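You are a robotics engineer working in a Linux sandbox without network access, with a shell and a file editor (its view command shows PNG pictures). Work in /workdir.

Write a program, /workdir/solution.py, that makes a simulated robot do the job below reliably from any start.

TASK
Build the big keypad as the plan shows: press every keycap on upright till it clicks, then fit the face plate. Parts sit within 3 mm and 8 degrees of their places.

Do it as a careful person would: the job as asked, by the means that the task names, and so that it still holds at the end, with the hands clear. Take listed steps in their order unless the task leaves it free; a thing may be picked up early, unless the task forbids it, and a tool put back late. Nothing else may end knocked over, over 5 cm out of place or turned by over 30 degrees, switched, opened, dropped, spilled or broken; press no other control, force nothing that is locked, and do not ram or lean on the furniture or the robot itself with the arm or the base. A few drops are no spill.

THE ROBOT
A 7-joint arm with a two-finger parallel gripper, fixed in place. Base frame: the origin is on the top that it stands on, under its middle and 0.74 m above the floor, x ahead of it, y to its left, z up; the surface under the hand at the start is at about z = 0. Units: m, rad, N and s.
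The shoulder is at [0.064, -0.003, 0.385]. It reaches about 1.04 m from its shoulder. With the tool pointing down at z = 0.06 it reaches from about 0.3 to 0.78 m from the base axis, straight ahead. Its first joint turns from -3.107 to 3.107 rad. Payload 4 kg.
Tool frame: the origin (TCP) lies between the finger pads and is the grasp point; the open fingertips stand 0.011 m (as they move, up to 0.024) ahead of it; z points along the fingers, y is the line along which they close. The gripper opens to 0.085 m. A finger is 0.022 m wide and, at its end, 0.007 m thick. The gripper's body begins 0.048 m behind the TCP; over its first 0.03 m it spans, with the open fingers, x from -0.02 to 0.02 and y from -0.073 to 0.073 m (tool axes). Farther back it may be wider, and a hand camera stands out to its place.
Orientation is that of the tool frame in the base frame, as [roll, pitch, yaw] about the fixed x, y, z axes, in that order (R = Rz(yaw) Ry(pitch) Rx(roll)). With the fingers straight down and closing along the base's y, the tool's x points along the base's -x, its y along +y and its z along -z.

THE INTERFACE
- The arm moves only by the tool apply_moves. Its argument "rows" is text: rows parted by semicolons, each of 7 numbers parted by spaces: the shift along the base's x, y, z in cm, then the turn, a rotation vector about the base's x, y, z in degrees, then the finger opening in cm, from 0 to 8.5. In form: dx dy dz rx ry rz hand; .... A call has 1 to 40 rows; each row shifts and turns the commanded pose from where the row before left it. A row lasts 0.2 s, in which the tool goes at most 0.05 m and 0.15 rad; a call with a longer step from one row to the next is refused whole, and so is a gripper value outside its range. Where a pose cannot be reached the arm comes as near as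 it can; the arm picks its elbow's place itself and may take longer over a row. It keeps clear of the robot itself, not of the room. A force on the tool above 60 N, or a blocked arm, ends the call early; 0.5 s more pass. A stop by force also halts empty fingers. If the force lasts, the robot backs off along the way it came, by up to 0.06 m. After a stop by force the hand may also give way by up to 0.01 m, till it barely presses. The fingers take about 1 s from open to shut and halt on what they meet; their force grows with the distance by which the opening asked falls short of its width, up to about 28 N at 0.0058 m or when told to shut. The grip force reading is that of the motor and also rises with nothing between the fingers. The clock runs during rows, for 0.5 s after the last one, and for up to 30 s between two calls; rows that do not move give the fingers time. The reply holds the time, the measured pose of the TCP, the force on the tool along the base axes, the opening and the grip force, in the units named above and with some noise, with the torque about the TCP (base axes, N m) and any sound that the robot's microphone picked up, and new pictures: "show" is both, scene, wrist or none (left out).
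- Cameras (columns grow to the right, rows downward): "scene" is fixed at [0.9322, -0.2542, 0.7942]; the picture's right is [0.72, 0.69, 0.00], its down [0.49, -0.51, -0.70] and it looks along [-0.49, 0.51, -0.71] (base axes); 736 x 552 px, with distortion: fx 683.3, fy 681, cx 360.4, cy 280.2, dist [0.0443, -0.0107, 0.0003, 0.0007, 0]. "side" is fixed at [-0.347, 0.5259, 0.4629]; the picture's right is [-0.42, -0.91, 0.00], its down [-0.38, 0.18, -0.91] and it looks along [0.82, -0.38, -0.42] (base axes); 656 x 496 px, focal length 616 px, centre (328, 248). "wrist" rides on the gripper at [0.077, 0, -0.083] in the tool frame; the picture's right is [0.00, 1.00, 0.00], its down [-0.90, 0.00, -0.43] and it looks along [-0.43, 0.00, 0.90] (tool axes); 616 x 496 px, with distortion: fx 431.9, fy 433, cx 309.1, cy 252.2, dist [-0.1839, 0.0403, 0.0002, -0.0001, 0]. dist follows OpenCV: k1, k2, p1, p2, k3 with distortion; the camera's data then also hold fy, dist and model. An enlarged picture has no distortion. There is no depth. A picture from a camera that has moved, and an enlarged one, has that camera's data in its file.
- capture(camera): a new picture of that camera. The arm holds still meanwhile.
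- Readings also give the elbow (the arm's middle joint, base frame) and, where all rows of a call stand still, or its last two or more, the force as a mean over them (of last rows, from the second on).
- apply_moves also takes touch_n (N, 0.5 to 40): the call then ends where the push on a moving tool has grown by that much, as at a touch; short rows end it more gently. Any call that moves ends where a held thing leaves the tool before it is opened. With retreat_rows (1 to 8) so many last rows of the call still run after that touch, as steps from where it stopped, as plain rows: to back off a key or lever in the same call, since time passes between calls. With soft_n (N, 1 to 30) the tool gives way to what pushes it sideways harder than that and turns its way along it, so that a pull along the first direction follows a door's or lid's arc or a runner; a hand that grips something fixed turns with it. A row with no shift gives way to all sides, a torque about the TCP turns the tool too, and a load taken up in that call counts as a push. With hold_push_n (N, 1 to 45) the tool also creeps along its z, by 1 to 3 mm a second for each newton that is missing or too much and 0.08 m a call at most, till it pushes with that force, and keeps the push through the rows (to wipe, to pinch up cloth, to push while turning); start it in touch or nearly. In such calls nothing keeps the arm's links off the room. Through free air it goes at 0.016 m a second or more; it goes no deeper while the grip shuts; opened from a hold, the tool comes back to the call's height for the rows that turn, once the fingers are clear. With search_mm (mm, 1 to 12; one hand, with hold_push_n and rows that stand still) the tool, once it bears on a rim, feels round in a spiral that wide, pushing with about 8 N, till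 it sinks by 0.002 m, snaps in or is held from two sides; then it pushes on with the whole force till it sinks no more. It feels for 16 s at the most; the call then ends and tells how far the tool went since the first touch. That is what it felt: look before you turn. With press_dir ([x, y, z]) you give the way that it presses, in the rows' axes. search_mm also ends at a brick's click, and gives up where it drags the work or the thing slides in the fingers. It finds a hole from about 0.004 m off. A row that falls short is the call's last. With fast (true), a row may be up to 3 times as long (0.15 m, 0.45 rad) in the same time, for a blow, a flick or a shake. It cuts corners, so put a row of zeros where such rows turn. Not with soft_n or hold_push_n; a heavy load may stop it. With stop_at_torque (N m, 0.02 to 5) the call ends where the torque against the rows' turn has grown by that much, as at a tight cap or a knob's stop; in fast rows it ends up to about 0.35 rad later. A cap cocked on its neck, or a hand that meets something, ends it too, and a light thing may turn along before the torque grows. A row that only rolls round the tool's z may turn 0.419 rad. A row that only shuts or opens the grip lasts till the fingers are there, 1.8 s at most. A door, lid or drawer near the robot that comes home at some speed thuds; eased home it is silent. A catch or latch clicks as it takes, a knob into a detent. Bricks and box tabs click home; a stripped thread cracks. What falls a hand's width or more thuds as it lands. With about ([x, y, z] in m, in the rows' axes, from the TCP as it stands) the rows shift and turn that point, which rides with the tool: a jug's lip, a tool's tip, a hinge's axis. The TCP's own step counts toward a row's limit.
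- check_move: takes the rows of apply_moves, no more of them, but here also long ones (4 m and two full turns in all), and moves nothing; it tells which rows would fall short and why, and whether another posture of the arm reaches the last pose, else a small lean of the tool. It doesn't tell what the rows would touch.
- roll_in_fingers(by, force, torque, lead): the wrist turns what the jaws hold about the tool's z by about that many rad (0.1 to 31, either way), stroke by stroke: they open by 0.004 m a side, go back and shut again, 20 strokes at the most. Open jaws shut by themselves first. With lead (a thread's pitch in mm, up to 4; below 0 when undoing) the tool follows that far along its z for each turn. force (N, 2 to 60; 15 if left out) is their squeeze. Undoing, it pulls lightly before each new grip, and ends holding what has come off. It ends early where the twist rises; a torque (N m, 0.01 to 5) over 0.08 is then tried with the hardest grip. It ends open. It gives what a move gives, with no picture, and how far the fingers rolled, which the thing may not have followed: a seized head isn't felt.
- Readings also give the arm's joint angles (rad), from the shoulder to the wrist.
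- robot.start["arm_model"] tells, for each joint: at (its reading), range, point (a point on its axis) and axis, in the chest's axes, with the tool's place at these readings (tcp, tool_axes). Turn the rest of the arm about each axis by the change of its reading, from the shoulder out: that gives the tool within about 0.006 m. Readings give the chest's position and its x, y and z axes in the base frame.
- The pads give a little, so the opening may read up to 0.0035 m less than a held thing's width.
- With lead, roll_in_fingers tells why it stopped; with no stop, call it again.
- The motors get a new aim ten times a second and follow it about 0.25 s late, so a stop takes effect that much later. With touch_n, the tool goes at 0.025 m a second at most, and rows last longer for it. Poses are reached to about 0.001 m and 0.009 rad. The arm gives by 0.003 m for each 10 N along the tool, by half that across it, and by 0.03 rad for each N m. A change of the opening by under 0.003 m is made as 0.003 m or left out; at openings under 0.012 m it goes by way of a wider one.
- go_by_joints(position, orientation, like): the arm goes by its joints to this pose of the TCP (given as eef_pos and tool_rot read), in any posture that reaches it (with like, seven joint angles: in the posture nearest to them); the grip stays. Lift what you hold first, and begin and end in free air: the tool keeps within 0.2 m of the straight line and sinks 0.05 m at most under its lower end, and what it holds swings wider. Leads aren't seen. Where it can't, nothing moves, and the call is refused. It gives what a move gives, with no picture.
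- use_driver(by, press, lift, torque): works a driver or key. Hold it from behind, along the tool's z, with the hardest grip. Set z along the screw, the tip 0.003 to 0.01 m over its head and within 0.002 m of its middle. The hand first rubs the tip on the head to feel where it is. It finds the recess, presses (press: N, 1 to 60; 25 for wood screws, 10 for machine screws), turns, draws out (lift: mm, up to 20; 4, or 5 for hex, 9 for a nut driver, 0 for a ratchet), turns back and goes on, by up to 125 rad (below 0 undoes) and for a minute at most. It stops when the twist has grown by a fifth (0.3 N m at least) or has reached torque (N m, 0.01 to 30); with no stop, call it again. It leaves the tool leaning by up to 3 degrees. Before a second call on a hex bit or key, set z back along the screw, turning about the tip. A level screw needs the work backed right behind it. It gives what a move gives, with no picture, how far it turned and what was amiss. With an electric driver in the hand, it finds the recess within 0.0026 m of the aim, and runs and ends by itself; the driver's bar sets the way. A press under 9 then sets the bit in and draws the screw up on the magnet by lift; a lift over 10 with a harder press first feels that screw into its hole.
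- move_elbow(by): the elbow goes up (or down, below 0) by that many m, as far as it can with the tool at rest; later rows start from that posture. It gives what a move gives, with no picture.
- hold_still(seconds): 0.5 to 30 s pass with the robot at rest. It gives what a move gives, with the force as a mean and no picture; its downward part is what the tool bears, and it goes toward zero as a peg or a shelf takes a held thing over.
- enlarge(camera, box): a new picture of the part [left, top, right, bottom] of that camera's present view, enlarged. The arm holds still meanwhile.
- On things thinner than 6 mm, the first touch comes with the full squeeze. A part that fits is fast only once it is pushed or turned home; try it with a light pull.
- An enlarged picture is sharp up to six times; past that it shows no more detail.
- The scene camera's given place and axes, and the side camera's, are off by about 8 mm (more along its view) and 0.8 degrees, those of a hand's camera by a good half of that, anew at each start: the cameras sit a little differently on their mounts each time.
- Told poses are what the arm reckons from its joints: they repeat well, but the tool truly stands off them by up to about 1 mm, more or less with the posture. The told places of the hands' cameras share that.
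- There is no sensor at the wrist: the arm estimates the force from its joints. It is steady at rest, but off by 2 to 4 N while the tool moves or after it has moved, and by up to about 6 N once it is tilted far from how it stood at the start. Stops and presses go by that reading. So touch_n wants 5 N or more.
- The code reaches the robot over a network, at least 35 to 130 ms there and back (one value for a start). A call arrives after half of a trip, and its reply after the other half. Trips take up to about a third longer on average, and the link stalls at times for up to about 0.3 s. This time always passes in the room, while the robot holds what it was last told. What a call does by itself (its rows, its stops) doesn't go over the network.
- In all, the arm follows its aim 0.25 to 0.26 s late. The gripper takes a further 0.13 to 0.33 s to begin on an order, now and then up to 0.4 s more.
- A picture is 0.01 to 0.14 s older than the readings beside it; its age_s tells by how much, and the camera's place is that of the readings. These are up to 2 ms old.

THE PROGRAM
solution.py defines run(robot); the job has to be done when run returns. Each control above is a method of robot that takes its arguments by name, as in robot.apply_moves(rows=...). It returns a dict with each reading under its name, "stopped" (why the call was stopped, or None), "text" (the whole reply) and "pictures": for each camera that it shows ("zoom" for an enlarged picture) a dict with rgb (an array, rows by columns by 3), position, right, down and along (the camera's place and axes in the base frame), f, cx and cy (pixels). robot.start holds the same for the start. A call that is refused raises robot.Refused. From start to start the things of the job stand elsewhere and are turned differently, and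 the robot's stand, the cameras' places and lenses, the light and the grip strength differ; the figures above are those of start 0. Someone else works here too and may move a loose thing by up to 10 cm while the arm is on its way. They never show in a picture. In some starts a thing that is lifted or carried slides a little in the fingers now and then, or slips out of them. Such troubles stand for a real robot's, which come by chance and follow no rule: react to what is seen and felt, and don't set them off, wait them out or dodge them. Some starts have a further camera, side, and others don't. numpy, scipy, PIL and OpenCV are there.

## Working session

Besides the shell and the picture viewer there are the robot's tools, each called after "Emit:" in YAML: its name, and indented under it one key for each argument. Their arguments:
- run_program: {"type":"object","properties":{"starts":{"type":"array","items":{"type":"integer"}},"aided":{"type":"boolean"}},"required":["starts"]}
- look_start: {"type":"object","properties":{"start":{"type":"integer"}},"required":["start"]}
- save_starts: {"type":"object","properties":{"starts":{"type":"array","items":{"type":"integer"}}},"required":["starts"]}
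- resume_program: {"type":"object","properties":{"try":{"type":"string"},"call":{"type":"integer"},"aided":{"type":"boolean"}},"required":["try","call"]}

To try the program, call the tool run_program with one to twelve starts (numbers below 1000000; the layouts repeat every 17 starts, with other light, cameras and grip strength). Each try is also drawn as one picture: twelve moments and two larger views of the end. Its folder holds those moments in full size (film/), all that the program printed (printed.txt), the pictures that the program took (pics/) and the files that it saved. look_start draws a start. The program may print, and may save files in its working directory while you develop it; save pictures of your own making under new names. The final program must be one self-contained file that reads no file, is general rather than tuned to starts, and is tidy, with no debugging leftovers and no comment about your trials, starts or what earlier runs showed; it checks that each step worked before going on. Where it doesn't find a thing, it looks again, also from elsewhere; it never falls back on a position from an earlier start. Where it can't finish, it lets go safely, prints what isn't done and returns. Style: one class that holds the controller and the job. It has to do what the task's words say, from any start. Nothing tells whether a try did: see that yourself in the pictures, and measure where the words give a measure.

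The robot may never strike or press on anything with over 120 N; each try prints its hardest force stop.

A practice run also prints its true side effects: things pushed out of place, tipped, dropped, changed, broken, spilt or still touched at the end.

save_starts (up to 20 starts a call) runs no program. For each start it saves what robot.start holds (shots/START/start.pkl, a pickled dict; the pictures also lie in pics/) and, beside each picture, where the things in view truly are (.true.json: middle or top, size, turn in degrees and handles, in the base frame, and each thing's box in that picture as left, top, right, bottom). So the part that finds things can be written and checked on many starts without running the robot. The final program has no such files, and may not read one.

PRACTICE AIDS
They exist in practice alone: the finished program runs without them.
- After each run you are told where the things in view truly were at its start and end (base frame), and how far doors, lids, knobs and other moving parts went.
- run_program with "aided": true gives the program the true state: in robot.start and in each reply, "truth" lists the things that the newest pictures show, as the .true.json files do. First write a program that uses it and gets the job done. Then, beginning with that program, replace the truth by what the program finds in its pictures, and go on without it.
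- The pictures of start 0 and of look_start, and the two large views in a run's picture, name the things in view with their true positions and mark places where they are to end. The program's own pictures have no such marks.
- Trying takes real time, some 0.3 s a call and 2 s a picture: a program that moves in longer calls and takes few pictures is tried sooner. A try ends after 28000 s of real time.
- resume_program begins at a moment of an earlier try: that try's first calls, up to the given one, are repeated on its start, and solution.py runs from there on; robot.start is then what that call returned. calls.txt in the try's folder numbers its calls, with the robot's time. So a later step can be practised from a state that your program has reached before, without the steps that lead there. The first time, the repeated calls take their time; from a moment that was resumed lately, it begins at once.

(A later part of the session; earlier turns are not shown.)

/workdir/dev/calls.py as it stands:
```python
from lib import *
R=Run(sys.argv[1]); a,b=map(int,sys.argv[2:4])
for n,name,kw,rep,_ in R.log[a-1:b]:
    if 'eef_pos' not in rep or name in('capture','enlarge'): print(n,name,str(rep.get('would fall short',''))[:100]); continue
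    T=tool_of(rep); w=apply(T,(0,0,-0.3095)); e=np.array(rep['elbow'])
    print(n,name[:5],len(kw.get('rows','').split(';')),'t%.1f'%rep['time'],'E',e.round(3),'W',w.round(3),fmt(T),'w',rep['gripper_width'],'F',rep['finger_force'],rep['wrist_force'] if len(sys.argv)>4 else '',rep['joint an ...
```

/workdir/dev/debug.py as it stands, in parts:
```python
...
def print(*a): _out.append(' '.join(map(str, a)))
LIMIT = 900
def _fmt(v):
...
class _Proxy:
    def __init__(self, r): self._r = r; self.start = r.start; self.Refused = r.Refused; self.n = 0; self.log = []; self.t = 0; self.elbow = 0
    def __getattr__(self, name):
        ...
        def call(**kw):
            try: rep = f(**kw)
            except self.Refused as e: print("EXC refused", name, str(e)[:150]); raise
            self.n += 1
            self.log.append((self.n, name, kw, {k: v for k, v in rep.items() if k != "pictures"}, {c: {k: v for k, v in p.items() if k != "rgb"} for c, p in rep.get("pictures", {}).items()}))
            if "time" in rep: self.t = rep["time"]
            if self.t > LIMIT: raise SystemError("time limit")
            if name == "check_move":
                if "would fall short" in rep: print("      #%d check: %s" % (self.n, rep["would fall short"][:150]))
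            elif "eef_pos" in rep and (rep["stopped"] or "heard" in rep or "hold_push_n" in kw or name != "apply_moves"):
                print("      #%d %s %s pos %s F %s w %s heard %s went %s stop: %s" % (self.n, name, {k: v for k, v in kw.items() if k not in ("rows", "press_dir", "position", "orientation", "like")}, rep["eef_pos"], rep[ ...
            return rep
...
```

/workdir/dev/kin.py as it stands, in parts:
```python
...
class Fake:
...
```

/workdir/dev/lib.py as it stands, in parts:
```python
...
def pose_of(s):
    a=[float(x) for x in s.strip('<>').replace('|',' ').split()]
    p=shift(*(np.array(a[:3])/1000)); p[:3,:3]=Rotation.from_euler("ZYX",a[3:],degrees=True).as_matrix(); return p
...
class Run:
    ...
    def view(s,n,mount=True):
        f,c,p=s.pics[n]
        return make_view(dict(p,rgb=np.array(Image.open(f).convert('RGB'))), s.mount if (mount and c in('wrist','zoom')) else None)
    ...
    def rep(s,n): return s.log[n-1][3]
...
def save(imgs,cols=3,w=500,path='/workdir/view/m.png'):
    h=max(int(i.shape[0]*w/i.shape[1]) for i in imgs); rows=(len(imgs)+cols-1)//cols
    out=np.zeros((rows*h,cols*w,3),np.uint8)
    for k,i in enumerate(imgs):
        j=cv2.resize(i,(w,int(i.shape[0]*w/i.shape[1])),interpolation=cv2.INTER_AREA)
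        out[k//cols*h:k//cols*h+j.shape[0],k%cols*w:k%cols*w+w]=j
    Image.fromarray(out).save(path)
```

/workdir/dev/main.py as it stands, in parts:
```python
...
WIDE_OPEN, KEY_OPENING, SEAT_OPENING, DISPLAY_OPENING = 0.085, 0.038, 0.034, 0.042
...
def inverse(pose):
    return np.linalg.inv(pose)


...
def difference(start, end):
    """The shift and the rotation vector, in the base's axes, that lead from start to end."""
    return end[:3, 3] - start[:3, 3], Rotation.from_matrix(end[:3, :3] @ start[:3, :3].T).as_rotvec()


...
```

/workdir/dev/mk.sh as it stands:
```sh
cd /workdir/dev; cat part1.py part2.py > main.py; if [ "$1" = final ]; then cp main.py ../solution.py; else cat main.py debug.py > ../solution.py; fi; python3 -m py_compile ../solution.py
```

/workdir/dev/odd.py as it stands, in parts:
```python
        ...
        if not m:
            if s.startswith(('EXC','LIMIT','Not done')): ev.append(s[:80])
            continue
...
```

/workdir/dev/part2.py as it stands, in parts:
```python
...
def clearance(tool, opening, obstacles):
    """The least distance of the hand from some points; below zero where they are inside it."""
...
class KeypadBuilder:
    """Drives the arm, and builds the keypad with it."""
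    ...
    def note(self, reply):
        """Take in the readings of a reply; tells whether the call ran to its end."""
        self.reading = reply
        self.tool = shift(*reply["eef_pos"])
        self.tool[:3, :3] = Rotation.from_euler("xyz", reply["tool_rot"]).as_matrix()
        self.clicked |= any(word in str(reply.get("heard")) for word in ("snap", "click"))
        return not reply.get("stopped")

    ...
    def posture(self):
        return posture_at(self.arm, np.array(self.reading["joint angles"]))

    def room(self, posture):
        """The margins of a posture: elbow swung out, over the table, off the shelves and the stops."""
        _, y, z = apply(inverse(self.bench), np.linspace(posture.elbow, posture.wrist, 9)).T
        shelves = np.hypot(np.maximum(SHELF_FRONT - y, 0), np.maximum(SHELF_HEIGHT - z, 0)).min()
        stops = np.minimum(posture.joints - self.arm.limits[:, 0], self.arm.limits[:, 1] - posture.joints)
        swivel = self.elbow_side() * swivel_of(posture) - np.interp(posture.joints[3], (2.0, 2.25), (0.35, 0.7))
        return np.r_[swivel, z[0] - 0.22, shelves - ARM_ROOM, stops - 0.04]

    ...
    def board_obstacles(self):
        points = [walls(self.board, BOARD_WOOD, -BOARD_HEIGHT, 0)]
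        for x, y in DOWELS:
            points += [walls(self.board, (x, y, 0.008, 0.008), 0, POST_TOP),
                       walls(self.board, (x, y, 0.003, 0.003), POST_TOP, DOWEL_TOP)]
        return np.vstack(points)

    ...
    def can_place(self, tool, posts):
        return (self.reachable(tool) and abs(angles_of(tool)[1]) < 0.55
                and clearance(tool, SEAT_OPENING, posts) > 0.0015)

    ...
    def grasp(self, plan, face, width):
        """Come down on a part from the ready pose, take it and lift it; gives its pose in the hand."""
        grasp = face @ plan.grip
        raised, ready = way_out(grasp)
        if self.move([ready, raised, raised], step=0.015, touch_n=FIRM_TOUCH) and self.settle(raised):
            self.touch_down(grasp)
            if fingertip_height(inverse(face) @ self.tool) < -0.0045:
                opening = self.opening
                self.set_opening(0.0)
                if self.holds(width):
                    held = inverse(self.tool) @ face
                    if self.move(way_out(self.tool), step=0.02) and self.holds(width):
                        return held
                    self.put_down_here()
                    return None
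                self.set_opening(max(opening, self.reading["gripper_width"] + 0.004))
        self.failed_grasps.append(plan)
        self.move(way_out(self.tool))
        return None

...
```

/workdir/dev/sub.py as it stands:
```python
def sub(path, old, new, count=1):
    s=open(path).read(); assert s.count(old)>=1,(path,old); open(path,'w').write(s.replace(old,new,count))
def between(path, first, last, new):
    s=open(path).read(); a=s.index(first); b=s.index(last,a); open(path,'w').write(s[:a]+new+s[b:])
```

```bash
cd /workdir/dev; cp main.py good_013.py; python3 odd.py 013; cat > t32.py <<'E'
from lib import *
import re
for d in sorted(glob.glob('/workdir/runs/01[23]_*')):
    T=open(d+'/trace.txt').read().splitlines(); out=[]; on=False
    for l in T:
        s=l.strip()
        if s.startswith('pick_plate') and not s.endswith('None'): on=True
        if s.startswith('lay_plate'): on=False
        if on and s.startswith('fit_plate') and not s.endswith('None'):
            P=re.findall(r'<[^>]*>',s); e=inverse(pose_of(P[0]))@pose_of(P[1]); out.append('%.1f/%.1f'%(np.linalg.norm(e[:3,3])*1e3,np.degrees(np.linalg.norm(difference(np.eye(4),e)[1]))))
    print(d.split('start')[1],*out,end=' | ')
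E
python3 t32.py
```

```text
start100 snaps 12 looks 2 put_down_here#300 set_aside#296 press_on(8)#296 | slides |
start101 snaps 12 looks 2 | slides |
start102 snaps 12 looks 2 | slides 2#111:2.0mm/0 |
start103 snaps 12 looks 2 put_down_here#39 set_aside#36 press_on(Confirm)#36 | slides |
start104 snaps 12 looks 3 grasp(plan)#221 | slides |
start105 snaps 12 looks 3 grasp(plan)#212 | slides |
start106 snaps 12 looks 2 | slides 4#118:1.8mm/1 |
start107 snaps 12 looks 2 | slides 4#108:2.4mm/1 8#200:1.8mm/1 |
start108 snaps 12 looks 2 | slides 5#310:1.0mm/3 |
start109 snaps 12 looks 2 | slides |
start110 snaps 12 looks 3 grasp(plan)#58 | slides |
start111 snaps 12 looks 2 | slides |
10 1.0/0.4 0.4/0.2 | 11 0.8/0.1 0.3/0.1 | 12 0.2/0.2 0.7/0.3 | 14 2.8/0.9 0.3/0.1 | 16 0.6/0.2 0.3/0.1 | 20 0.5/0.4 0.8/0.4 | 35 0.2/0.1 0.4/0.1 | 7 6.5/0.9 0.3/0.1 | 8 0.5/0.1 0.4/0.1 | 9 0.4/0.2 0.2/0.2 | 100 0.7/0.9 0.4/0.2 | 101 6.5/0.5 0.8/0.0 | 102 0.5/0.1 0.2/0.1 | 103 1.2/0.4 0.6/0.1 | 104 1.2/0.2 0.2/0.2 | 105 3.1/0.5 0.2/0.1 | 106 1.1/0.2 0.8/0.1 | 107 0.8/1.0 0.4/0.2 | 108 0.8/0.1 0.4/0.1 | 109 0.5/0.1 0.6/0.1 | 110 0.8/0.4 0.3/0.1 | 111 1.2/0.4 0.4/0.2 | 
```

```bash
cd /workdir/dev; for r in 012_start7 013_start101 013_start105; do awk '/^pick_plate/,/^lay_plate/' ../runs/$r/trace.txt | grep -v -E "track_board|BOARD" | cut -c1-150; done; awk '/^pick_key\(Confirm/,/^press_on\(Confirm/' ../runs/013_start103/trace.txt | head -7| cut -c1-170; grep -m1 approach ../runs/013_start103/trace.txt; python3 calls.py 013_start103 36 40 f | cut -c1-200
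```

```text
pick_plate() #332-341 t471 -> <-4.1 62.3 28.4|-0.0 -14.8 179.7>
  fit_plate(view <451.3 269.7 82.4|-0.5 -0.1 0.0> 0.45) #347-347 t476 -> <450.2 270.5 76.0|-1.0 -0.6 0.5>
  fit_plate(view <449.7 270.7 69.6|-0.5 -0.3 0.1> 0.45) #349-349 t477 -> <449.9 270.5 69.5|-0.5 -0.2 0.1>
      #350 apply_moves {'touch_n': 6} pos [0.4486, 0.3323, 0.0803] F [-0.3, 0.6, 1.2] w 0.0261 heard None went None stop: stopped in row 8: the force 
      #351 apply_moves {'touch_n': 6} pos [0.4487, 0.3327, 0.0803] F [-0.1, 2.0, -0.1] w 0.0261 heard None went None stop: stopped in row 2: the force
lay_plate(<-4.1 62.3 28.4|-0.0 -14.8 179.7>) #341-354 t484 -> True
pick_plate() #321-328 t469 -> <-4.9 62.6 30.5|0.2 -15.2 -179.8>
  fit_plate(view <449.2 269.9 82.4|-0.5 -0.3 -0.0> 0.45) #334-334 t474 -> <449.6 270.1 75.9|-0.8 -0.6 0.2>
  fit_plate(view <450.2 269.7 70.2|-0.3 -0.1 -0.2> 0.45) #336-336 t475 -> <449.6 270.0 69.8|-0.3 -0.1 -0.2>
      #337 apply_moves {'touch_n': 6} pos [0.4462, 0.332, 0.082] F [-1.1, 2.6, 2.1] w 0.026 heard None went None stop: stopped in row 8: the force on 
      #338 apply_moves {'touch_n': 6} pos [0.4465, 0.3322, 0.0819] F [-1.7, 2.3, 1.3] w 0.026 heard None went None stop: stopped in row 1: the force o
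lay_plate(<-4.9 62.6 30.5|0.2 -15.2 -179.8>) #328-341 t483 -> True
pick_plate() #321-328 t459 -> <-5.1 63.1 29.7|0.5 -15.0 179.7>
  fit_plate(view <449.6 269.5 81.5|-0.6 -0.3 -0.1> 0.45) #334-334 t464 -> <449.6 271.2 78.9|-0.7 -0.5 0.3>
  fit_plate(view <449.7 269.0 68.9|-1.2 0.2 0.3> 0.45) #336-336 t466 -> <449.7 268.8 68.8|-1.2 0.1 0.3>
      #337 apply_moves {'touch_n': 6} pos [0.4478, 0.3317, 0.0772] F [1.0, 0.0, 2.9] w 0.0258 heard None went None stop: stopped in row 8: the force o
      #338 apply_moves {'touch_n': 6} pos [0.4478, 0.3318, 0.0772] F [1.6, -0.4, 3.0] w 0.0258 heard None went None stop: stopped in row 2: the force 
lay_plate(<-5.1 63.1 29.7|0.5 -15.0 179.7>) #328-341 t473 -> True
pick_key(Confirm:0.14<311.7 -160.5 21.1|-87.0 0.0 0.0>) #29-36 t53 -> <-0.6 -1.2 12.5|89.9 0.1 -179.9>
      #41 apply_moves {'touch_n': 6} pos [0.0977, -0.4783, 0.0296] F [-0.1, -0.6, 1.9] w 0.0279 heard None went None stop: stopped in row 20: the force on the tool change
      #42 apply_moves {'touch_n': 6} pos [0.0977, -0.4783, 0.0296] F [-0.1, -1.0, 0.5] w 0.0279 heard None went None stop: stopped in row 3: the force on the tool changed
    put_down_here() #39-45 t66 -> None
  set_aside(Confirm:0.14<311.7 -160.5 21.1|-87.0 0.0 0.0> <-0.6 -1.2 12.5|89.9 0.1 -179.9>) #36-45 t66 -> None
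press_on(Confirm:0.14<311.7 -160.5 21.1|-87.0 0.0 0.0> <-0.6 -1.2 12.5|89.9 0.1 -179.9>) #36-45 t66 -> False
pick_key(Confirm:0.00<97.1 -477.5 17.0|-176.2 0.0 0.0>) #87-94 t138 -> <-0.1 0.8 13.2|90.1 0.1 179.9>
  approach([..98] 0.038) #29-31 t46 -> plan(side 1 lean 0 depth 10.5 cost 0.05)
36 apply 4 t52.8 E [ 0.165 -0.324  0.632] W [ 0.312 -0.162  0.407] <311.9 -161.3 97.1|2.8 0.1 -179.9> w 0.0279 F 23.3 [0.2, 0.1, -0.4]   
37 apply 1 t53.6 E [ 0.165 -0.324  0.632] W [ 0.312 -0.162  0.406] <312.1 -161.2 96.8|2.8 0.1 -179.9> w 0.0279 F 22.9 [0.3, 0.0, -0.5]   
38 check_move 
39 apply 14 t57.0 E [-0.087 -0.324  0.61 ] W [ 0.096 -0.478  0.407] <97.2 -478.4 97.4|-85.2 0.0 -179.8> w 0.0279 F 23.1 [0.8, -0.1, 2.2]   
40 apply 1 t57.7 E [-0.087 -0.324  0.61 ] W [ 0.096 -0.478  0.407] <97.4 -478.2 97.3|-85.1 0.0 -179.8> w 0.0279 F 22.5 [0.7, -0.1, 2.1]   
```

```bash
cd /workdir/dev; cat > t33.py <<'E'
from kin import *
np.set_printoptions(suppress=True,linewidth=170,precision=2)
R=Run('013_start103'); F=Fake(1); b=KeypadBuilder(F); b.bench=b.board=R.board; b.note(R.rep(36)); held=pose_of('<-0.6 -1.2 12.5|89.9 0.1 -179.9>')
seat=b.seat('Confirm'); print(b.can_place(seat@inverse(held),b.board_obstacles()),clearance(seat@inverse(held),SEAT_OPENING,b.board_obstacles()),b.room(b.posture()))
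E
python3 t33.py
```

```text
False 0.001479017955887535 [0.06 0.38 0.07 1.78 1.2  2.04 0.17 1.6  1.25 2.24]
```

```bash
cd /workdir/dev; python3 - <<'E'
from sub import *
sub('part2.py','''                    held = inverse(self.tool) @ face
''','''                    held = inverse(self.tool) @ face
                    held[1, 3] = 0  # the pads centre it
''')
sub('debug.py','''LIMIT = 900''','''LIMIT = 1300
KEY_DROPS, PLATE_DROPS, STOP_AFTER = (), 0, False''')
sub('debug.py','''            try: rep = f(**kw)
''','''            drop = False
            if name == "apply_moves" and len(kw) == 1 and self.w > 0.02 and kw["rows"].endswith(" 0.0000") and kw["rows"].count(";") >= 5:
                rows = kw["rows"].split(";"); far = np.abs(np.array([r.split()[:2] for r in rows], float).sum(0)).max() > 8
                if far and self.w > 0.027: self.carries += 1; drop = self.carries in KEY_DROPS
                elif far: self.plates += 1; drop = self.plates <= PLATE_DROPS
            if drop:
                k = self.rng.integers(1, len(rows) - 1)
                f(rows=";".join(rows[:k] + [r.rsplit(" ", 1)[0] + " 4.0" for r in rows[k:k + 3]])); kw = dict(rows="0 0 0 0 0 0 4;0 0 0 0 0 0 4;0 0 0 0 0 0 0")
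            try:
                rep = f(**kw)
                if drop: rep["stopped"] = "DROPPED"; print("DROP at row %d of %d" % (k, len(rows)), rep["eef_pos"])
                self.w = rep.get("gripper_width", self.w)
''')
sub('debug.py','''self.t = 0; self.elbow = 0''','''self.t = 0; self.w = 0; self.carries = self.plates = 0; self.rng = np.random.default_rng(int(np.asarray(r.start["pictures"]["wrist"]["rgb"], float).sum()))''')
s=open('mk.sh').read().replace('cat main.py debug.py > ../solution.py;','cat main.py debug.py | sed "s/^KEY_DROPS, PLATE_DROPS, STOP_AFTER = .*/KEY_DROPS, PLATE_DROPS, STOP_AFTER = ${1:-(), 0, False}/" > ../solution.py;'); open('mk.sh','w').write(s)
s=open('odd.py').read().replace("('EXC','LIMIT','Not done')","('EXC','LIMIT','Not done','DROP')").replace("ev.append(s[:80])","ev.append(s[:80] if s[0]!='D' else 'DROP'+s[s.index('['):].replace(' ',''))"); open('odd.py','w').write(s)
E
sh mk.sh "(), 1, False"; grep "^KEY_DROPS" ../solution.py
```

```text
KEY_DROPS, PLATE_DROPS, STOP_AFTER = (), 1, False
```

Emit:
run_program:
  starts: [0,1,2,3,4,5]

```text
start 0: the program ran to its end; ended at 528 s after 375 calls; force stops 0; side effects: none; picture: runs/014_start0/film.png
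truly, at the start (base frame, m): face plate middle [0.712, 0.33, 0.018], turned 0.0 degrees; number keycap middle [0.09, 0.239, 0.012], turned 8.0 degrees; clear keycap middle [0.15, 0.239, 0.012], turned -5.0 degrees; number keycap middle [0.21, 0.239, 0.012], turned 84.0 degrees; number keycap middle [0.27, 0.239, 0.012], turned -12.0 degrees; number keycap middle [0.09, 0.311, 0.012], turned -6.0 degrees; number keycap middle [0.15, 0.311, 0.012], turned -88.0 degrees; confirm keycap middle [0.21, 0.311, 0.012], turned 4.0 degrees; number keycap middle [0.27, 0.311, 0.012], turned 14.0 degrees; number keycap middle [0.621, 0.195, 0.012], turned -7.0 degrees; number keycap middle [0.681, 0.194, 0.012], turned 6.0 degrees; cancel keycap middle [0.741, 0.194, 0.012], turned -3.0 degrees; number keycap middle [0.801, 0.193, 0.012], turned 93.0 degrees; keypad plan middle [0.439, 0.555, 0.133], turned 0.0 degrees; switch board middle [0.45, 0.27, 0.029], turned 0.0 degrees; small keycap tray middle [0.18, 0.275, 0.006], turned 0.0 degrees
truly, at the end (base frame, m): face plate middle [0.45, 0.27, 0.052], turned 0.0 degrees; number keycap middle [0.387, 0.208, 0.042], turned 0.0 degrees; clear keycap middle [0.513, 0.25, 0.042], turned -2.0 degrees; number keycap middle [0.429, 0.292, 0.042], turned 0.0 degrees; number keycap middle [0.471, 0.208, 0.042], turned 0.0 degrees; number keycap middle [0.387, 0.25, 0.042], turned 0.0 degrees; number keycap middle [0.387, 0.292, 0.042], turned 1.0 degrees; confirm keycap middle [0.513, 0.208, 0.042], turned 0.0 degrees; number keycap middle [0.471, 0.25, 0.042], turned 0.0 degrees; number keycap middle [0.471, 0.292, 0.042], turned 0.0 degrees; number keycap middle [0.429, 0.208, 0.042], turned -1.0 degrees; cancel keycap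 middle [0.513, 0.292, 0.042], turned 0.0 degrees; number keycap middle [0.429, 0.25, 0.042], turned 0.0 degrees; switch board middle [0.45, 0.27, 0.029], turned 0.0 degrees; small keycap tray middle [0.18, 0.275, 0.006], turned 0.0 degrees; keypad plan middle [0.439, 0.555, 0.133], turned 0.0 degrees
The keypad is built. cpu 42 t 528

start 1: the program ran to its end; ended at 571 s after 395 calls; force stops 0; side effects: none; picture: runs/014_start1/film.png
truly, at the start (base frame, m): face plate middle [0.328, -0.67, 0.018], turned -89.0 degrees; number keycap middle [0.239, -0.04, 0.012], turned -82.0 degrees; clear keycap middle [0.239, -0.1, 0.012], turned -95.0 degrees; number keycap middle [0.239, -0.16, 0.012], turned -6.0 degrees; number keycap middle [0.239, -0.22, 0.012], turned -102.0 degrees; number keycap middle [0.311, -0.04, 0.012], turned -96.0 degrees; number keycap middle [0.311, -0.1, 0.012], turned -178.0 degrees; confirm keycap middle [0.311, -0.16, 0.012], turned -86.0 degrees; number keycap middle [0.311, -0.22, 0.012], turned -76.0 degrees; number keycap middle [0.19, -0.583, 0.012], turned -96.0 degrees; number keycap middle [0.191, -0.643, 0.012], turned -83.0 degrees; cancel keycap middle [0.192, -0.703, 0.012], turned -92.0 degrees; number keycap middle [0.194, -0.763, 0.012], turned 4.0 degrees
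truly, at the end (base frame, m): face plate middle [0.291, -0.586, 0.046], turned -87.0 degrees; number keycap middle [0.208, -0.337, 0.042], turned -90.0 degrees; clear keycap middle [0.25, -0.463, 0.042], turned -90.0 degrees; number keycap middle [0.292, -0.379, 0.042], turned -90.0 degrees; number keycap middle [0.208, -0.421, 0.042], turned -90.0 degrees; number keycap middle [0.25, -0.337, 0.042], turned -89.0 degrees; number keycap middle [0.292, -0.337, 0.042], turned -90.0 degrees; confirm keycap middle [0.208, -0.463, 0.042], turned -90.0 degrees; number keycap middle [0.25, -0.421, 0.042], turned -91.0 degrees; number keycap middle [0.292, -0.421, 0.042], turned -90.0 degrees; number keycap middle [0.208, -0.379, 0.042], turned -90.0 degrees; cancel keycap middle [0.292, -0.463, 0.042], turned -90.0 degrees; number keycap middle [0.25, -0.379, 0.042], turned -90.0 degrees; large keycap tray middle [0.294, -0.671, 0.006], turned -89.0 degrees; switch board middle [0.27, -0.4, 0.029], turned -90.0 degrees; red lead middle [0.365, -0.855, 0.003]
Not done: all keycaps are on, but the face plate is not fitted. cpu 54 t 571

start 2: the program ran to its end; ended at 492 s after 348 calls; force stops 0; side effects: none; picture: runs/014_start2/film.png
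truly, at the start (base frame, m): face plate middle [0.724, 0.333, 0.018], turned -3.0 degrees; number keycap middle [0.09, 0.239, 0.012], turned 8.0 degrees; clear keycap middle [0.15, 0.239, 0.012], turned -5.0 degrees; number keycap middle [0.21, 0.239, 0.012], turned 84.0 degrees; number keycap middle [0.27, 0.239, 0.012], turned -12.0 degrees; number keycap middle [0.09, 0.311, 0.012], turned -6.0 degrees; number keycap middle [0.15, 0.311, 0.012], turned -88.0 degrees; confirm keycap middle [0.21, 0.311, 0.012], turned 4.0 degrees; number keycap middle [0.27, 0.311, 0.012], turned 14.0 degrees; number keycap middle [0.626, 0.203, 0.012], turned -10.0 degrees; number keycap middle [0.686, 0.199, 0.012], turned 3.0 degrees; cancel keycap middle [0.746, 0.196, 0.012], turned -6.0 degrees; number keycap middle [0.806, 0.192, 0.012], turned 90.0 degrees; switch board middle [0.45, 0.27, 0.029], turned 0.0 degrees; large keycap tray middle [0.722, 0.299, 0.006], turned -3.0 degrees; keypad plan middle [0.441, 0.566, 0.133], turned 0.0 degrees
truly, at the end (base frame, m): face plate middle [0.45, 0.269, 0.052], turned 0.0 degrees; number keycap middle [0.386, 0.207, 0.042], turned 0.0 degrees; clear keycap middle [0.513, 0.249, 0.042], turned 0.0 degrees; number keycap middle [0.429, 0.291, 0.042], turned 0.0 degrees; number keycap middle [0.47, 0.207, 0.042], turned 0.0 degrees; number keycap middle [0.387, 0.249, 0.042], turned 0.0 degrees; number keycap middle [0.387, 0.291, 0.042], turned 0.0 degrees; confirm keycap middle [0.512, 0.207, 0.042], turned -1.0 degrees; number keycap middle [0.471, 0.249, 0.042], turned -1.0 degrees; number keycap middle [0.471, 0.291, 0.042], turned 0.0 degrees; number keycap middle [0.428, 0.207, 0.042], turned 0.0 degrees; cancel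 keycap middle [0.513, 0.291, 0.042], turned 0.0 degrees; number keycap middle [0.429, 0.249, 0.042], turned 0.0 degrees; switch board middle [0.45, 0.269, 0.029], turned 0.0 degrees; small keycap tray middle [0.18, 0.275, 0.006], turned 0.0 degrees; keypad plan middle [0.441, 0.566, 0.133], turned 0.0 degrees
The keypad is built. cpu 39 t 492

start 3: the program ran to its end; ended at 525 s after 374 calls; force stops 0; side effects: none; picture: runs/014_start3/film.png
truly, at the start (base frame, m): face plate middle [0.719, 0.345, 0.018], turned -1.0 degrees; number keycap middle [0.09, 0.243, 0.012], turned 6.0 degrees; clear keycap middle [0.15, 0.241, 0.012], turned -7.0 degrees; number keycap middle [0.209, 0.238, 0.012], turned 82.0 degrees; number keycap middle [0.269, 0.236, 0.012], turned -14.0 degrees; number keycap middle [0.092, 0.315, 0.012], turned -8.0 degrees; number keycap middle [0.152, 0.313, 0.012], turned -90.0 degrees; confirm keycap middle [0.212, 0.31, 0.012], turned 2.0 degrees; number keycap middle [0.272, 0.308, 0.012], turned 12.0 degrees; number keycap middle [0.628, 0.21, 0.012], turned -8.0 degrees; number keycap middle [0.681, 0.219, 0.012], turned -83.0 degrees; cancel keycap middle [0.759, 0.19, 0.012], turned -148.0 degrees; number keycap middle [0.82, 0.22, 0.012], turned 28.0 degrees; switch board middle [0.45, 0.27, 0.029], turned 0.0 degrees; large keycap tray middle [0.719, 0.311, 0.006], turned -1.0 degrees; keypad plan middle [0.45, 0.57, 0.133], turned 0.0 degrees
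truly, at the end (base frame, m): face plate middle [0.6, 0.279, 0.052], turned 1.0 degrees; number keycap middle [0.387, 0.208, 0.042], turned 0.0 degrees; clear keycap middle [0.513, 0.25, 0.042], turned 0.0 degrees; number keycap middle [0.429, 0.292, 0.042], turned 0.0 degrees; number keycap middle [0.471, 0.208, 0.042], turned 0.0 degrees; number keycap middle [0.387, 0.25, 0.042], turned 1.0 degrees; number keycap middle [0.387, 0.292, 0.042], turned 0.0 degrees; confirm keycap middle [0.513, 0.208, 0.042], turned 0.0 degrees; number keycap middle [0.471, 0.25, 0.042], turned 0.0 degrees; number keycap middle [0.471, 0.292, 0.042], turned 0.0 degrees; number keycap middle [0.429, 0.208, 0.042], turned 0.0 degrees; cancel keycap middle [0.513, 0.292, 0.042], turned 0.0 degrees; number keycap middle [0.429, 0.25, 0.042], turned 0.0 degrees; large keycap tray middle [0.719, 0.311, 0.006], turned 0.0 degrees; switch board middle [0.45, 0.27, 0.029], turned 0.0 degrees; keypad plan middle [0.45, 0.57, 0.133], turned 0.0 degrees
Not done: all keycaps are on, but the face plate is not fitted. cpu 44 t 525

start 4: the program ran to its end; ended at 502 s after 360 calls; force stops 0; side effects: none; picture: runs/014_start4/film.png
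truly, at the start (base frame, m): face plate middle [0.722, 0.324, 0.018], turned 1.0 degrees; number keycap middle [0.09, 0.239, 0.012], turned 8.0 degrees; clear keycap middle [0.15, 0.239, 0.012], turned -5.0 degrees; number keycap middle [0.21, 0.239, 0.012], turned 84.0 degrees; number keycap middle [0.27, 0.239, 0.012], turned -12.0 degrees; number keycap middle [0.09, 0.311, 0.012], turned -6.0 degrees; number keycap middle [0.15, 0.311, 0.012], turned -88.0 degrees; confirm keycap middle [0.21, 0.311, 0.012], turned 4.0 degrees; number keycap middle [0.27, 0.311, 0.012], turned 14.0 degrees; number keycap middle [0.634, 0.187, 0.012], turned -6.0 degrees; number keycap middle [0.692, 0.174, 0.012], turned -153.0 degrees; cancel keycap middle [0.754, 0.189, 0.012], turned -2.0 degrees; number keycap middle [0.822, 0.171, 0.012], turned -22.0 degrees; switch board middle [0.45, 0.27, 0.029], turned 0.0 degrees; small keycap tray middle [0.18, 0.275, 0.006], turned 0.0 degrees
truly, at the end (base frame, m): face plate middle [0.451, 0.269, 0.052], turned 0.0 degrees; number keycap middle [0.387, 0.208, 0.042], turned 0.0 degrees; clear keycap middle [0.513, 0.249, 0.042], turned 0.0 degrees; number keycap middle [0.429, 0.291, 0.042], turned 0.0 degrees; number keycap middle [0.471, 0.207, 0.042], turned 0.0 degrees; number keycap middle [0.387, 0.25, 0.042], turned 0.0 degrees; number keycap middle [0.387, 0.292, 0.042], turned 0.0 degrees; confirm keycap middle [0.513, 0.207, 0.042], turned 0.0 degrees; number keycap middle [0.471, 0.249, 0.042], turned 0.0 degrees; number keycap middle [0.471, 0.291, 0.042], turned 0.0 degrees; number keycap middle [0.429, 0.207, 0.042], turned 0.0 degrees; cancel keycap middle [0.513, 0.291, 0.042], turned 0.0 degrees; number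 keycap middle [0.429, 0.249, 0.042], turned 0.0 degrees; switch board middle [0.45, 0.269, 0.029], turned 0.0 degrees; small keycap tray middle [0.18, 0.275, 0.006], turned 0.0 degrees; keypad plan middle [0.413, 0.57, 0.133], turned 0.0 degrees
The keypad is built. cpu 41 t 502

start 5: the program ran to its end; ended at 510 s after 376 calls; force stops 0; side effects: none; picture: runs/014_start5/film.png
truly, at the start (base frame, m): face plate middle [0.72, 0.339, 0.018], turned 0.0 degrees; number keycap middle [0.09, 0.239, 0.012], turned 8.0 degrees; clear keycap middle [0.15, 0.239, 0.012], turned -5.0 degrees; number keycap middle [0.21, 0.239, 0.012], turned 84.0 degrees; number keycap middle [0.27, 0.239, 0.012], turned -12.0 degrees; number keycap middle [0.09, 0.311, 0.012], turned -6.0 degrees; number keycap middle [0.15, 0.311, 0.012], turned -88.0 degrees; confirm keycap middle [0.21, 0.311, 0.012], turned 4.0 degrees; number keycap middle [0.27, 0.311, 0.012], turned 14.0 degrees; number keycap middle [0.63, 0.203, 0.012], turned -7.0 degrees; number keycap middle [0.69, 0.203, 0.012], turned 6.0 degrees; cancel keycap middle [0.75, 0.203, 0.012], turned -3.0 degrees; number keycap middle [0.877, 0.267, 0.008], turned -173.0 degrees; switch board middle [0.45, 0.27, 0.029], turned 0.0 degrees; keypad plan middle [0.451, 0.563, 0.133], turned 0.0 degrees; small keycap tray middle [0.18, 0.275, 0.006], turned 0.0 degrees
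truly, at the end (base frame, m): face plate middle [0.449, 0.268, 0.052], turned 1.0 degrees; number keycap middle [0.388, 0.206, 0.042], turned 0.0 degrees; clear keycap middle [0.513, 0.249, 0.042], turned 0.0 degrees; number keycap middle [0.429, 0.29, 0.042], turned 1.0 degrees; number keycap middle [0.472, 0.207, 0.042], turned 1.0 degrees; number keycap middle [0.387, 0.248, 0.042], turned 1.0 degrees; number keycap middle [0.387, 0.29, 0.042], turned 1.0 degrees; confirm keycap middle [0.514, 0.207, 0.042], turned 0.0 degrees; number keycap middle [0.471, 0.249, 0.042], turned 1.0 degrees; number keycap middle [0.471, 0.291, 0.042], turned 0.0 degrees; number keycap middle [0.43, 0.206, 0.042], turned 1.0 degrees; cancel keycap middle [0.513, 0.291, 0.042], turned 0.0 degrees; number keycap middle [0.429, 0.248, 0.042], turned 0.0 degrees; switch board middle [0.45, 0.269, 0.029], turned 1.0 degrees; small keycap tray middle [0.18, 0.275, 0.006], turned 0.0 degrees; keypad plan middle [0.451, 0.563, 0.133], turned 0.0 degrees
The keypad is built. cpu 40 t 510
```

```bash
cd /workdir/dev; python3 odd.py 014 | cut -c1-260; cat > t34.py <<'E'
from lib import *
import re
ims=[]
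for name in sys.argv[1:]:
    R=Run(name); T=open(R.dir+'/trace.txt').read().splitlines(); i=[k for k,l in enumerate(T) if l.startswith('DROP')][0]
    ns=[int(re.search(r'-(\d+) t',l).group(1)) for l in T[i:] if l.startswith(('look_at_plate','take_stock','find_board_again'))]
    ns=[n for n in ns if n in R.pics][:3]; print(name,ns); ims+=[R.view(n).blurred[0].astype(np.uint8) for n in ns]
save(ims,3,500)
E
python3 t34.py 014_start1/ 014_start3
```

```text
start0 snaps 12 looks 3 grasp(plan)#204 DROP[0.4468,0.247,0.1117] lay_plate()#341 put_down_here#344 find_board_again#345 | slides | (343, 'DROPPED')
start1 snaps 12 looks 3 put_down_here#300 set_aside#297 press_on(5)#295 DROP[0.2997,-0.4961,0.1129] lay_plate()#341 put_down_here#344 find_board_again#345 look_at_plate()#349 pick_plate()#355 pick_plate()#361 pick_plate()#367 pick_plate()#373 pick_plate()#379 
start2 snaps 12 looks 2 DROP[0.4472,0.2463,0.1127] lay_plate()#314 put_down_here#317 find_board_again#318 | slides | (316, 'DROPPED')
start3 snaps 12 looks 2 DROP[0.5418,0.3075,0.1118] lay_plate()#323 put_down_here#326 find_board_again#327 pick_plate()#334 pick_plate()#340 pick_plate()#346 pick_plate()#352 pick_plate()#358 pick_plate()#364 pick_plate()#370 Not done: all keycaps are on, but t
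start4 snaps 12 looks 2 DROP[0.4479,0.2468,0.1117] lay_plate()#325 put_down_here#328 find_board_again#329 | slides | (327, 'DROPPED')
start5 snaps 12 looks 3 DROP[0.6083,0.3433,0.1116] lay_plate()#338 put_down_here#341 find_board_again#342 look_at_plate()#345 | slides 4#117:2.1mm/1 | (340, 'DROPPED')
014_start1/ [349, 352, 355]
014_start3 [331, 334, 340]
```

View /workdir/view/m.png

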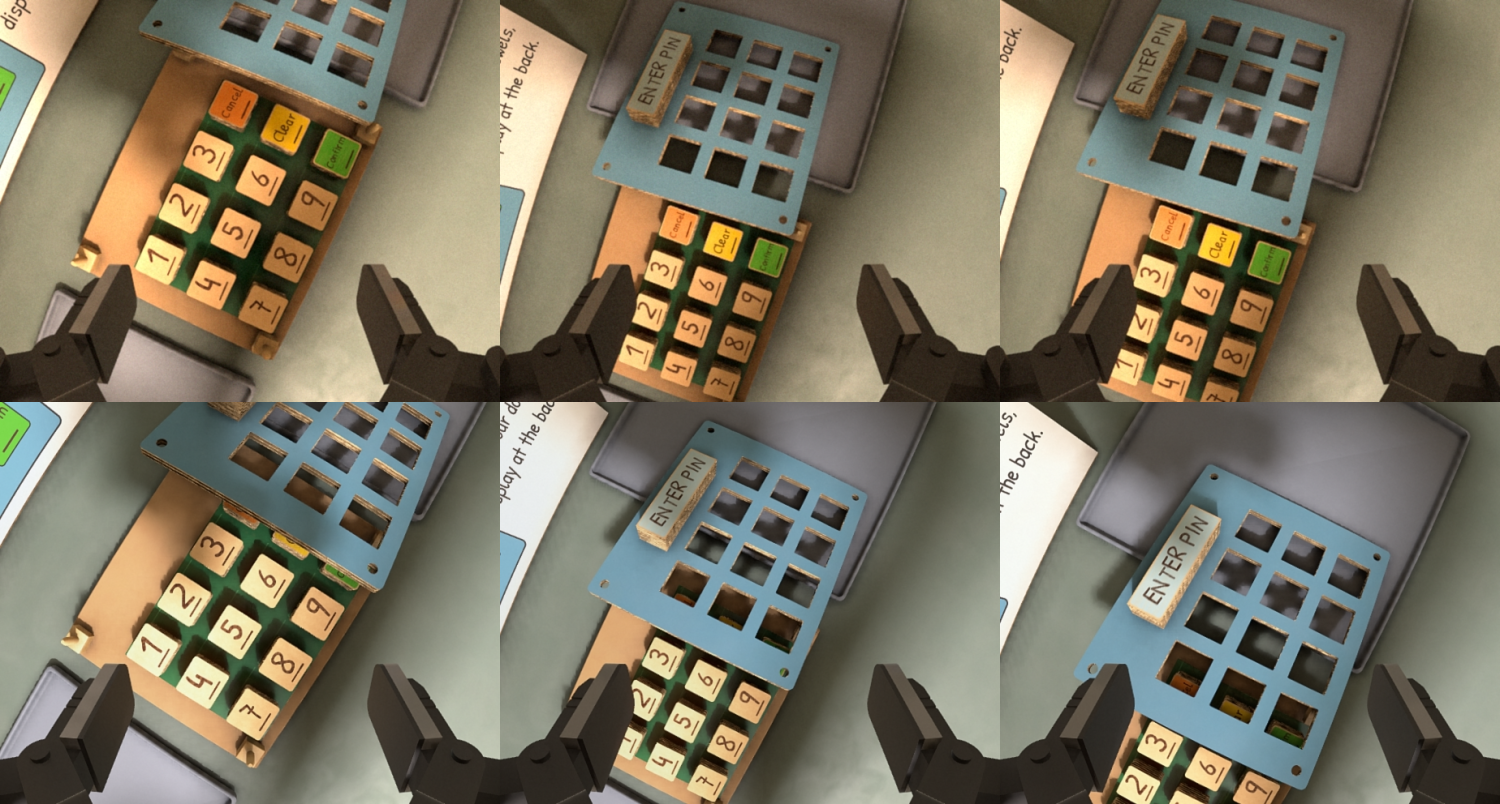

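```bash
cd /workdir/dev; for r in 014_start1 014_start3; do awk '/^DROP/,/xxx/' ../runs/$r/trace.txt | grep -E "look_at_plate|approach|fit_plate|pick_plate|grasp" | head -11 | tail -8 | cut -c1-150; echo; done;  for r in 014_start0 014_start5; do awk '/^DROP/,/xxx/' ../runs/$r/trace.txt | grep -E "look_at_plate|approach|pick_plate|grasp|lay_pl" | tail -7 | cut -c1-150; echo; done
```

```text
  fit_plate(view <291.3 -584.6 40.7|-87.7 16.2 0.1> 0.7) #355-355 t511 -> None
  approach([..18] 0.042) #355-357 t520 -> plan(side 0 lean 5 depth 16.0 cost 0.23)
  fit_plate(view <285.3 -536.6 40.7|4.0 0.0 0.0> 0.4) #358-358 t520 -> None
pick_plate() #355-358 t520 -> None
  fit_plate(view <291.3 -581.6 40.7|-88.0 0.0 0.0> 0.4) #361-361 t524 -> <291.9 -584.4 40.6|-87.7 16.2 0.2>
  fit_plate(view <291.9 -584.4 40.6|-87.7 16.2 0.2> 0.7) #361-361 t524 -> <291.9 -584.1 40.5|-87.7 15.8 0.1>
look_at_plate(<291.3 -584.6 40.7|-87.7 16.2 0.1>) #358-361 t524 -> <291.9 -584.1 40.5|-87.7 15.8 0.1>
  approach([..18] 0.042) #361-363 t529 -> plan(side 0 lean 5 depth 16.0 cost 0.23)

  approach([..16] 0.042) #334-336 t474 -> plan(side 0 lean 10 depth 16.0 cost 0.33)
  fit_plate(view <543.3 272.2 45.6|96.0 0.0 0.0> 0.4) #337-337 t474 -> None
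pick_plate() #334-337 t474 -> None
  fit_plate(view <594.3 278.2 45.6|0.0 0.0 0.0> 0.4) #340-340 t478 -> <596.8 278.2 45.6|0.7 20.0 0.1>
  fit_plate(view <596.8 278.2 45.6|0.7 20.0 0.1> 0.7) #340-340 t478 -> <596.6 278.1 45.7|0.8 19.9 0.2>
look_at_plate(<597.3 278.2 45.6|0.8 19.9 0.2>) #337-340 t478 -> <596.6 278.1 45.7|0.8 19.9 0.2>
  approach([..18] 0.042) #340-342 t482 -> plan(side 0 lean 5 depth 16.0 cost 0.24)
  fit_plate(view <533.6 272.1 45.7|96.0 0.0 0.0> 0.4) #343-343 t482 -> None

lay_plate(<-2.7 62.4 29.4|0.1 -10.1 -179.8>) #341-343 t492 -> False
look_at_plate(<449.6 184.4 82.6|0.1 -0.1 -0.1>) #348-351 t499 -> <449.4 188.4 65.1|-0.1 -0.2 -5.9>
  approach([..36] 0.042) #351-353 t503 -> plan(side 0 lean 0 depth 16.0 cost 0.16)
  grasp(plan(side 0 lean 0 depth 16.0 cost 0.16) <449.5 252.7 78.3|-0.0 -0.1 -5.8> 0.026) #354-358 t512 -> <0.2 0.0 8.1|-0.1 -0.0 179.9>
pick_plate() #351-358 t512 -> <0.3 62.5 28.0|-0.1 -0.0 179.9>
lay_plate(<0.3 62.5 28.0|-0.1 -0.0 179.9>) #358-371 t524 -> True
look_at_plate(<449.7 270.2 45.0|-0.2 0.0 0.0>) #371-374 t528 -> <450.1 270.7 45.7|-0.1 0.0 -0.1>

lay_plate(<-4.6 62.4 29.7|0.1 -14.9 -179.8>) #338-340 t469 -> False
look_at_plate(<611.7 280.9 81.8|0.0 0.0 0.2>) #345-348 t477 -> None
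  approach([..18] 0.042) #351-353 t485 -> plan(side 0 lean 5 depth 16.0 cost 0.24)
  grasp(plan(side 0 lean 5 depth 16.0 cost 0.24) <680.5 392.3 34.6|2.1 2.3 -0.2> 0.026) #354-359 t493 -> <0.7 0.0 9.1|-0.3 -4.7 -179.7>
pick_plate() #351-359 t493 -> <-0.7 62.4 29.3|-0.3 -4.7 -179.7>
lay_plate(<-0.7 62.4 29.3|-0.3 -4.7 -179.7>) #359-372 t507 -> True
look_at_plate(<449.9 267.5 44.7|0.5 0.0 0.0>) #372-375 t510 -> <449.7 267.7 45.0|0.6 0.1 -0.2>
```

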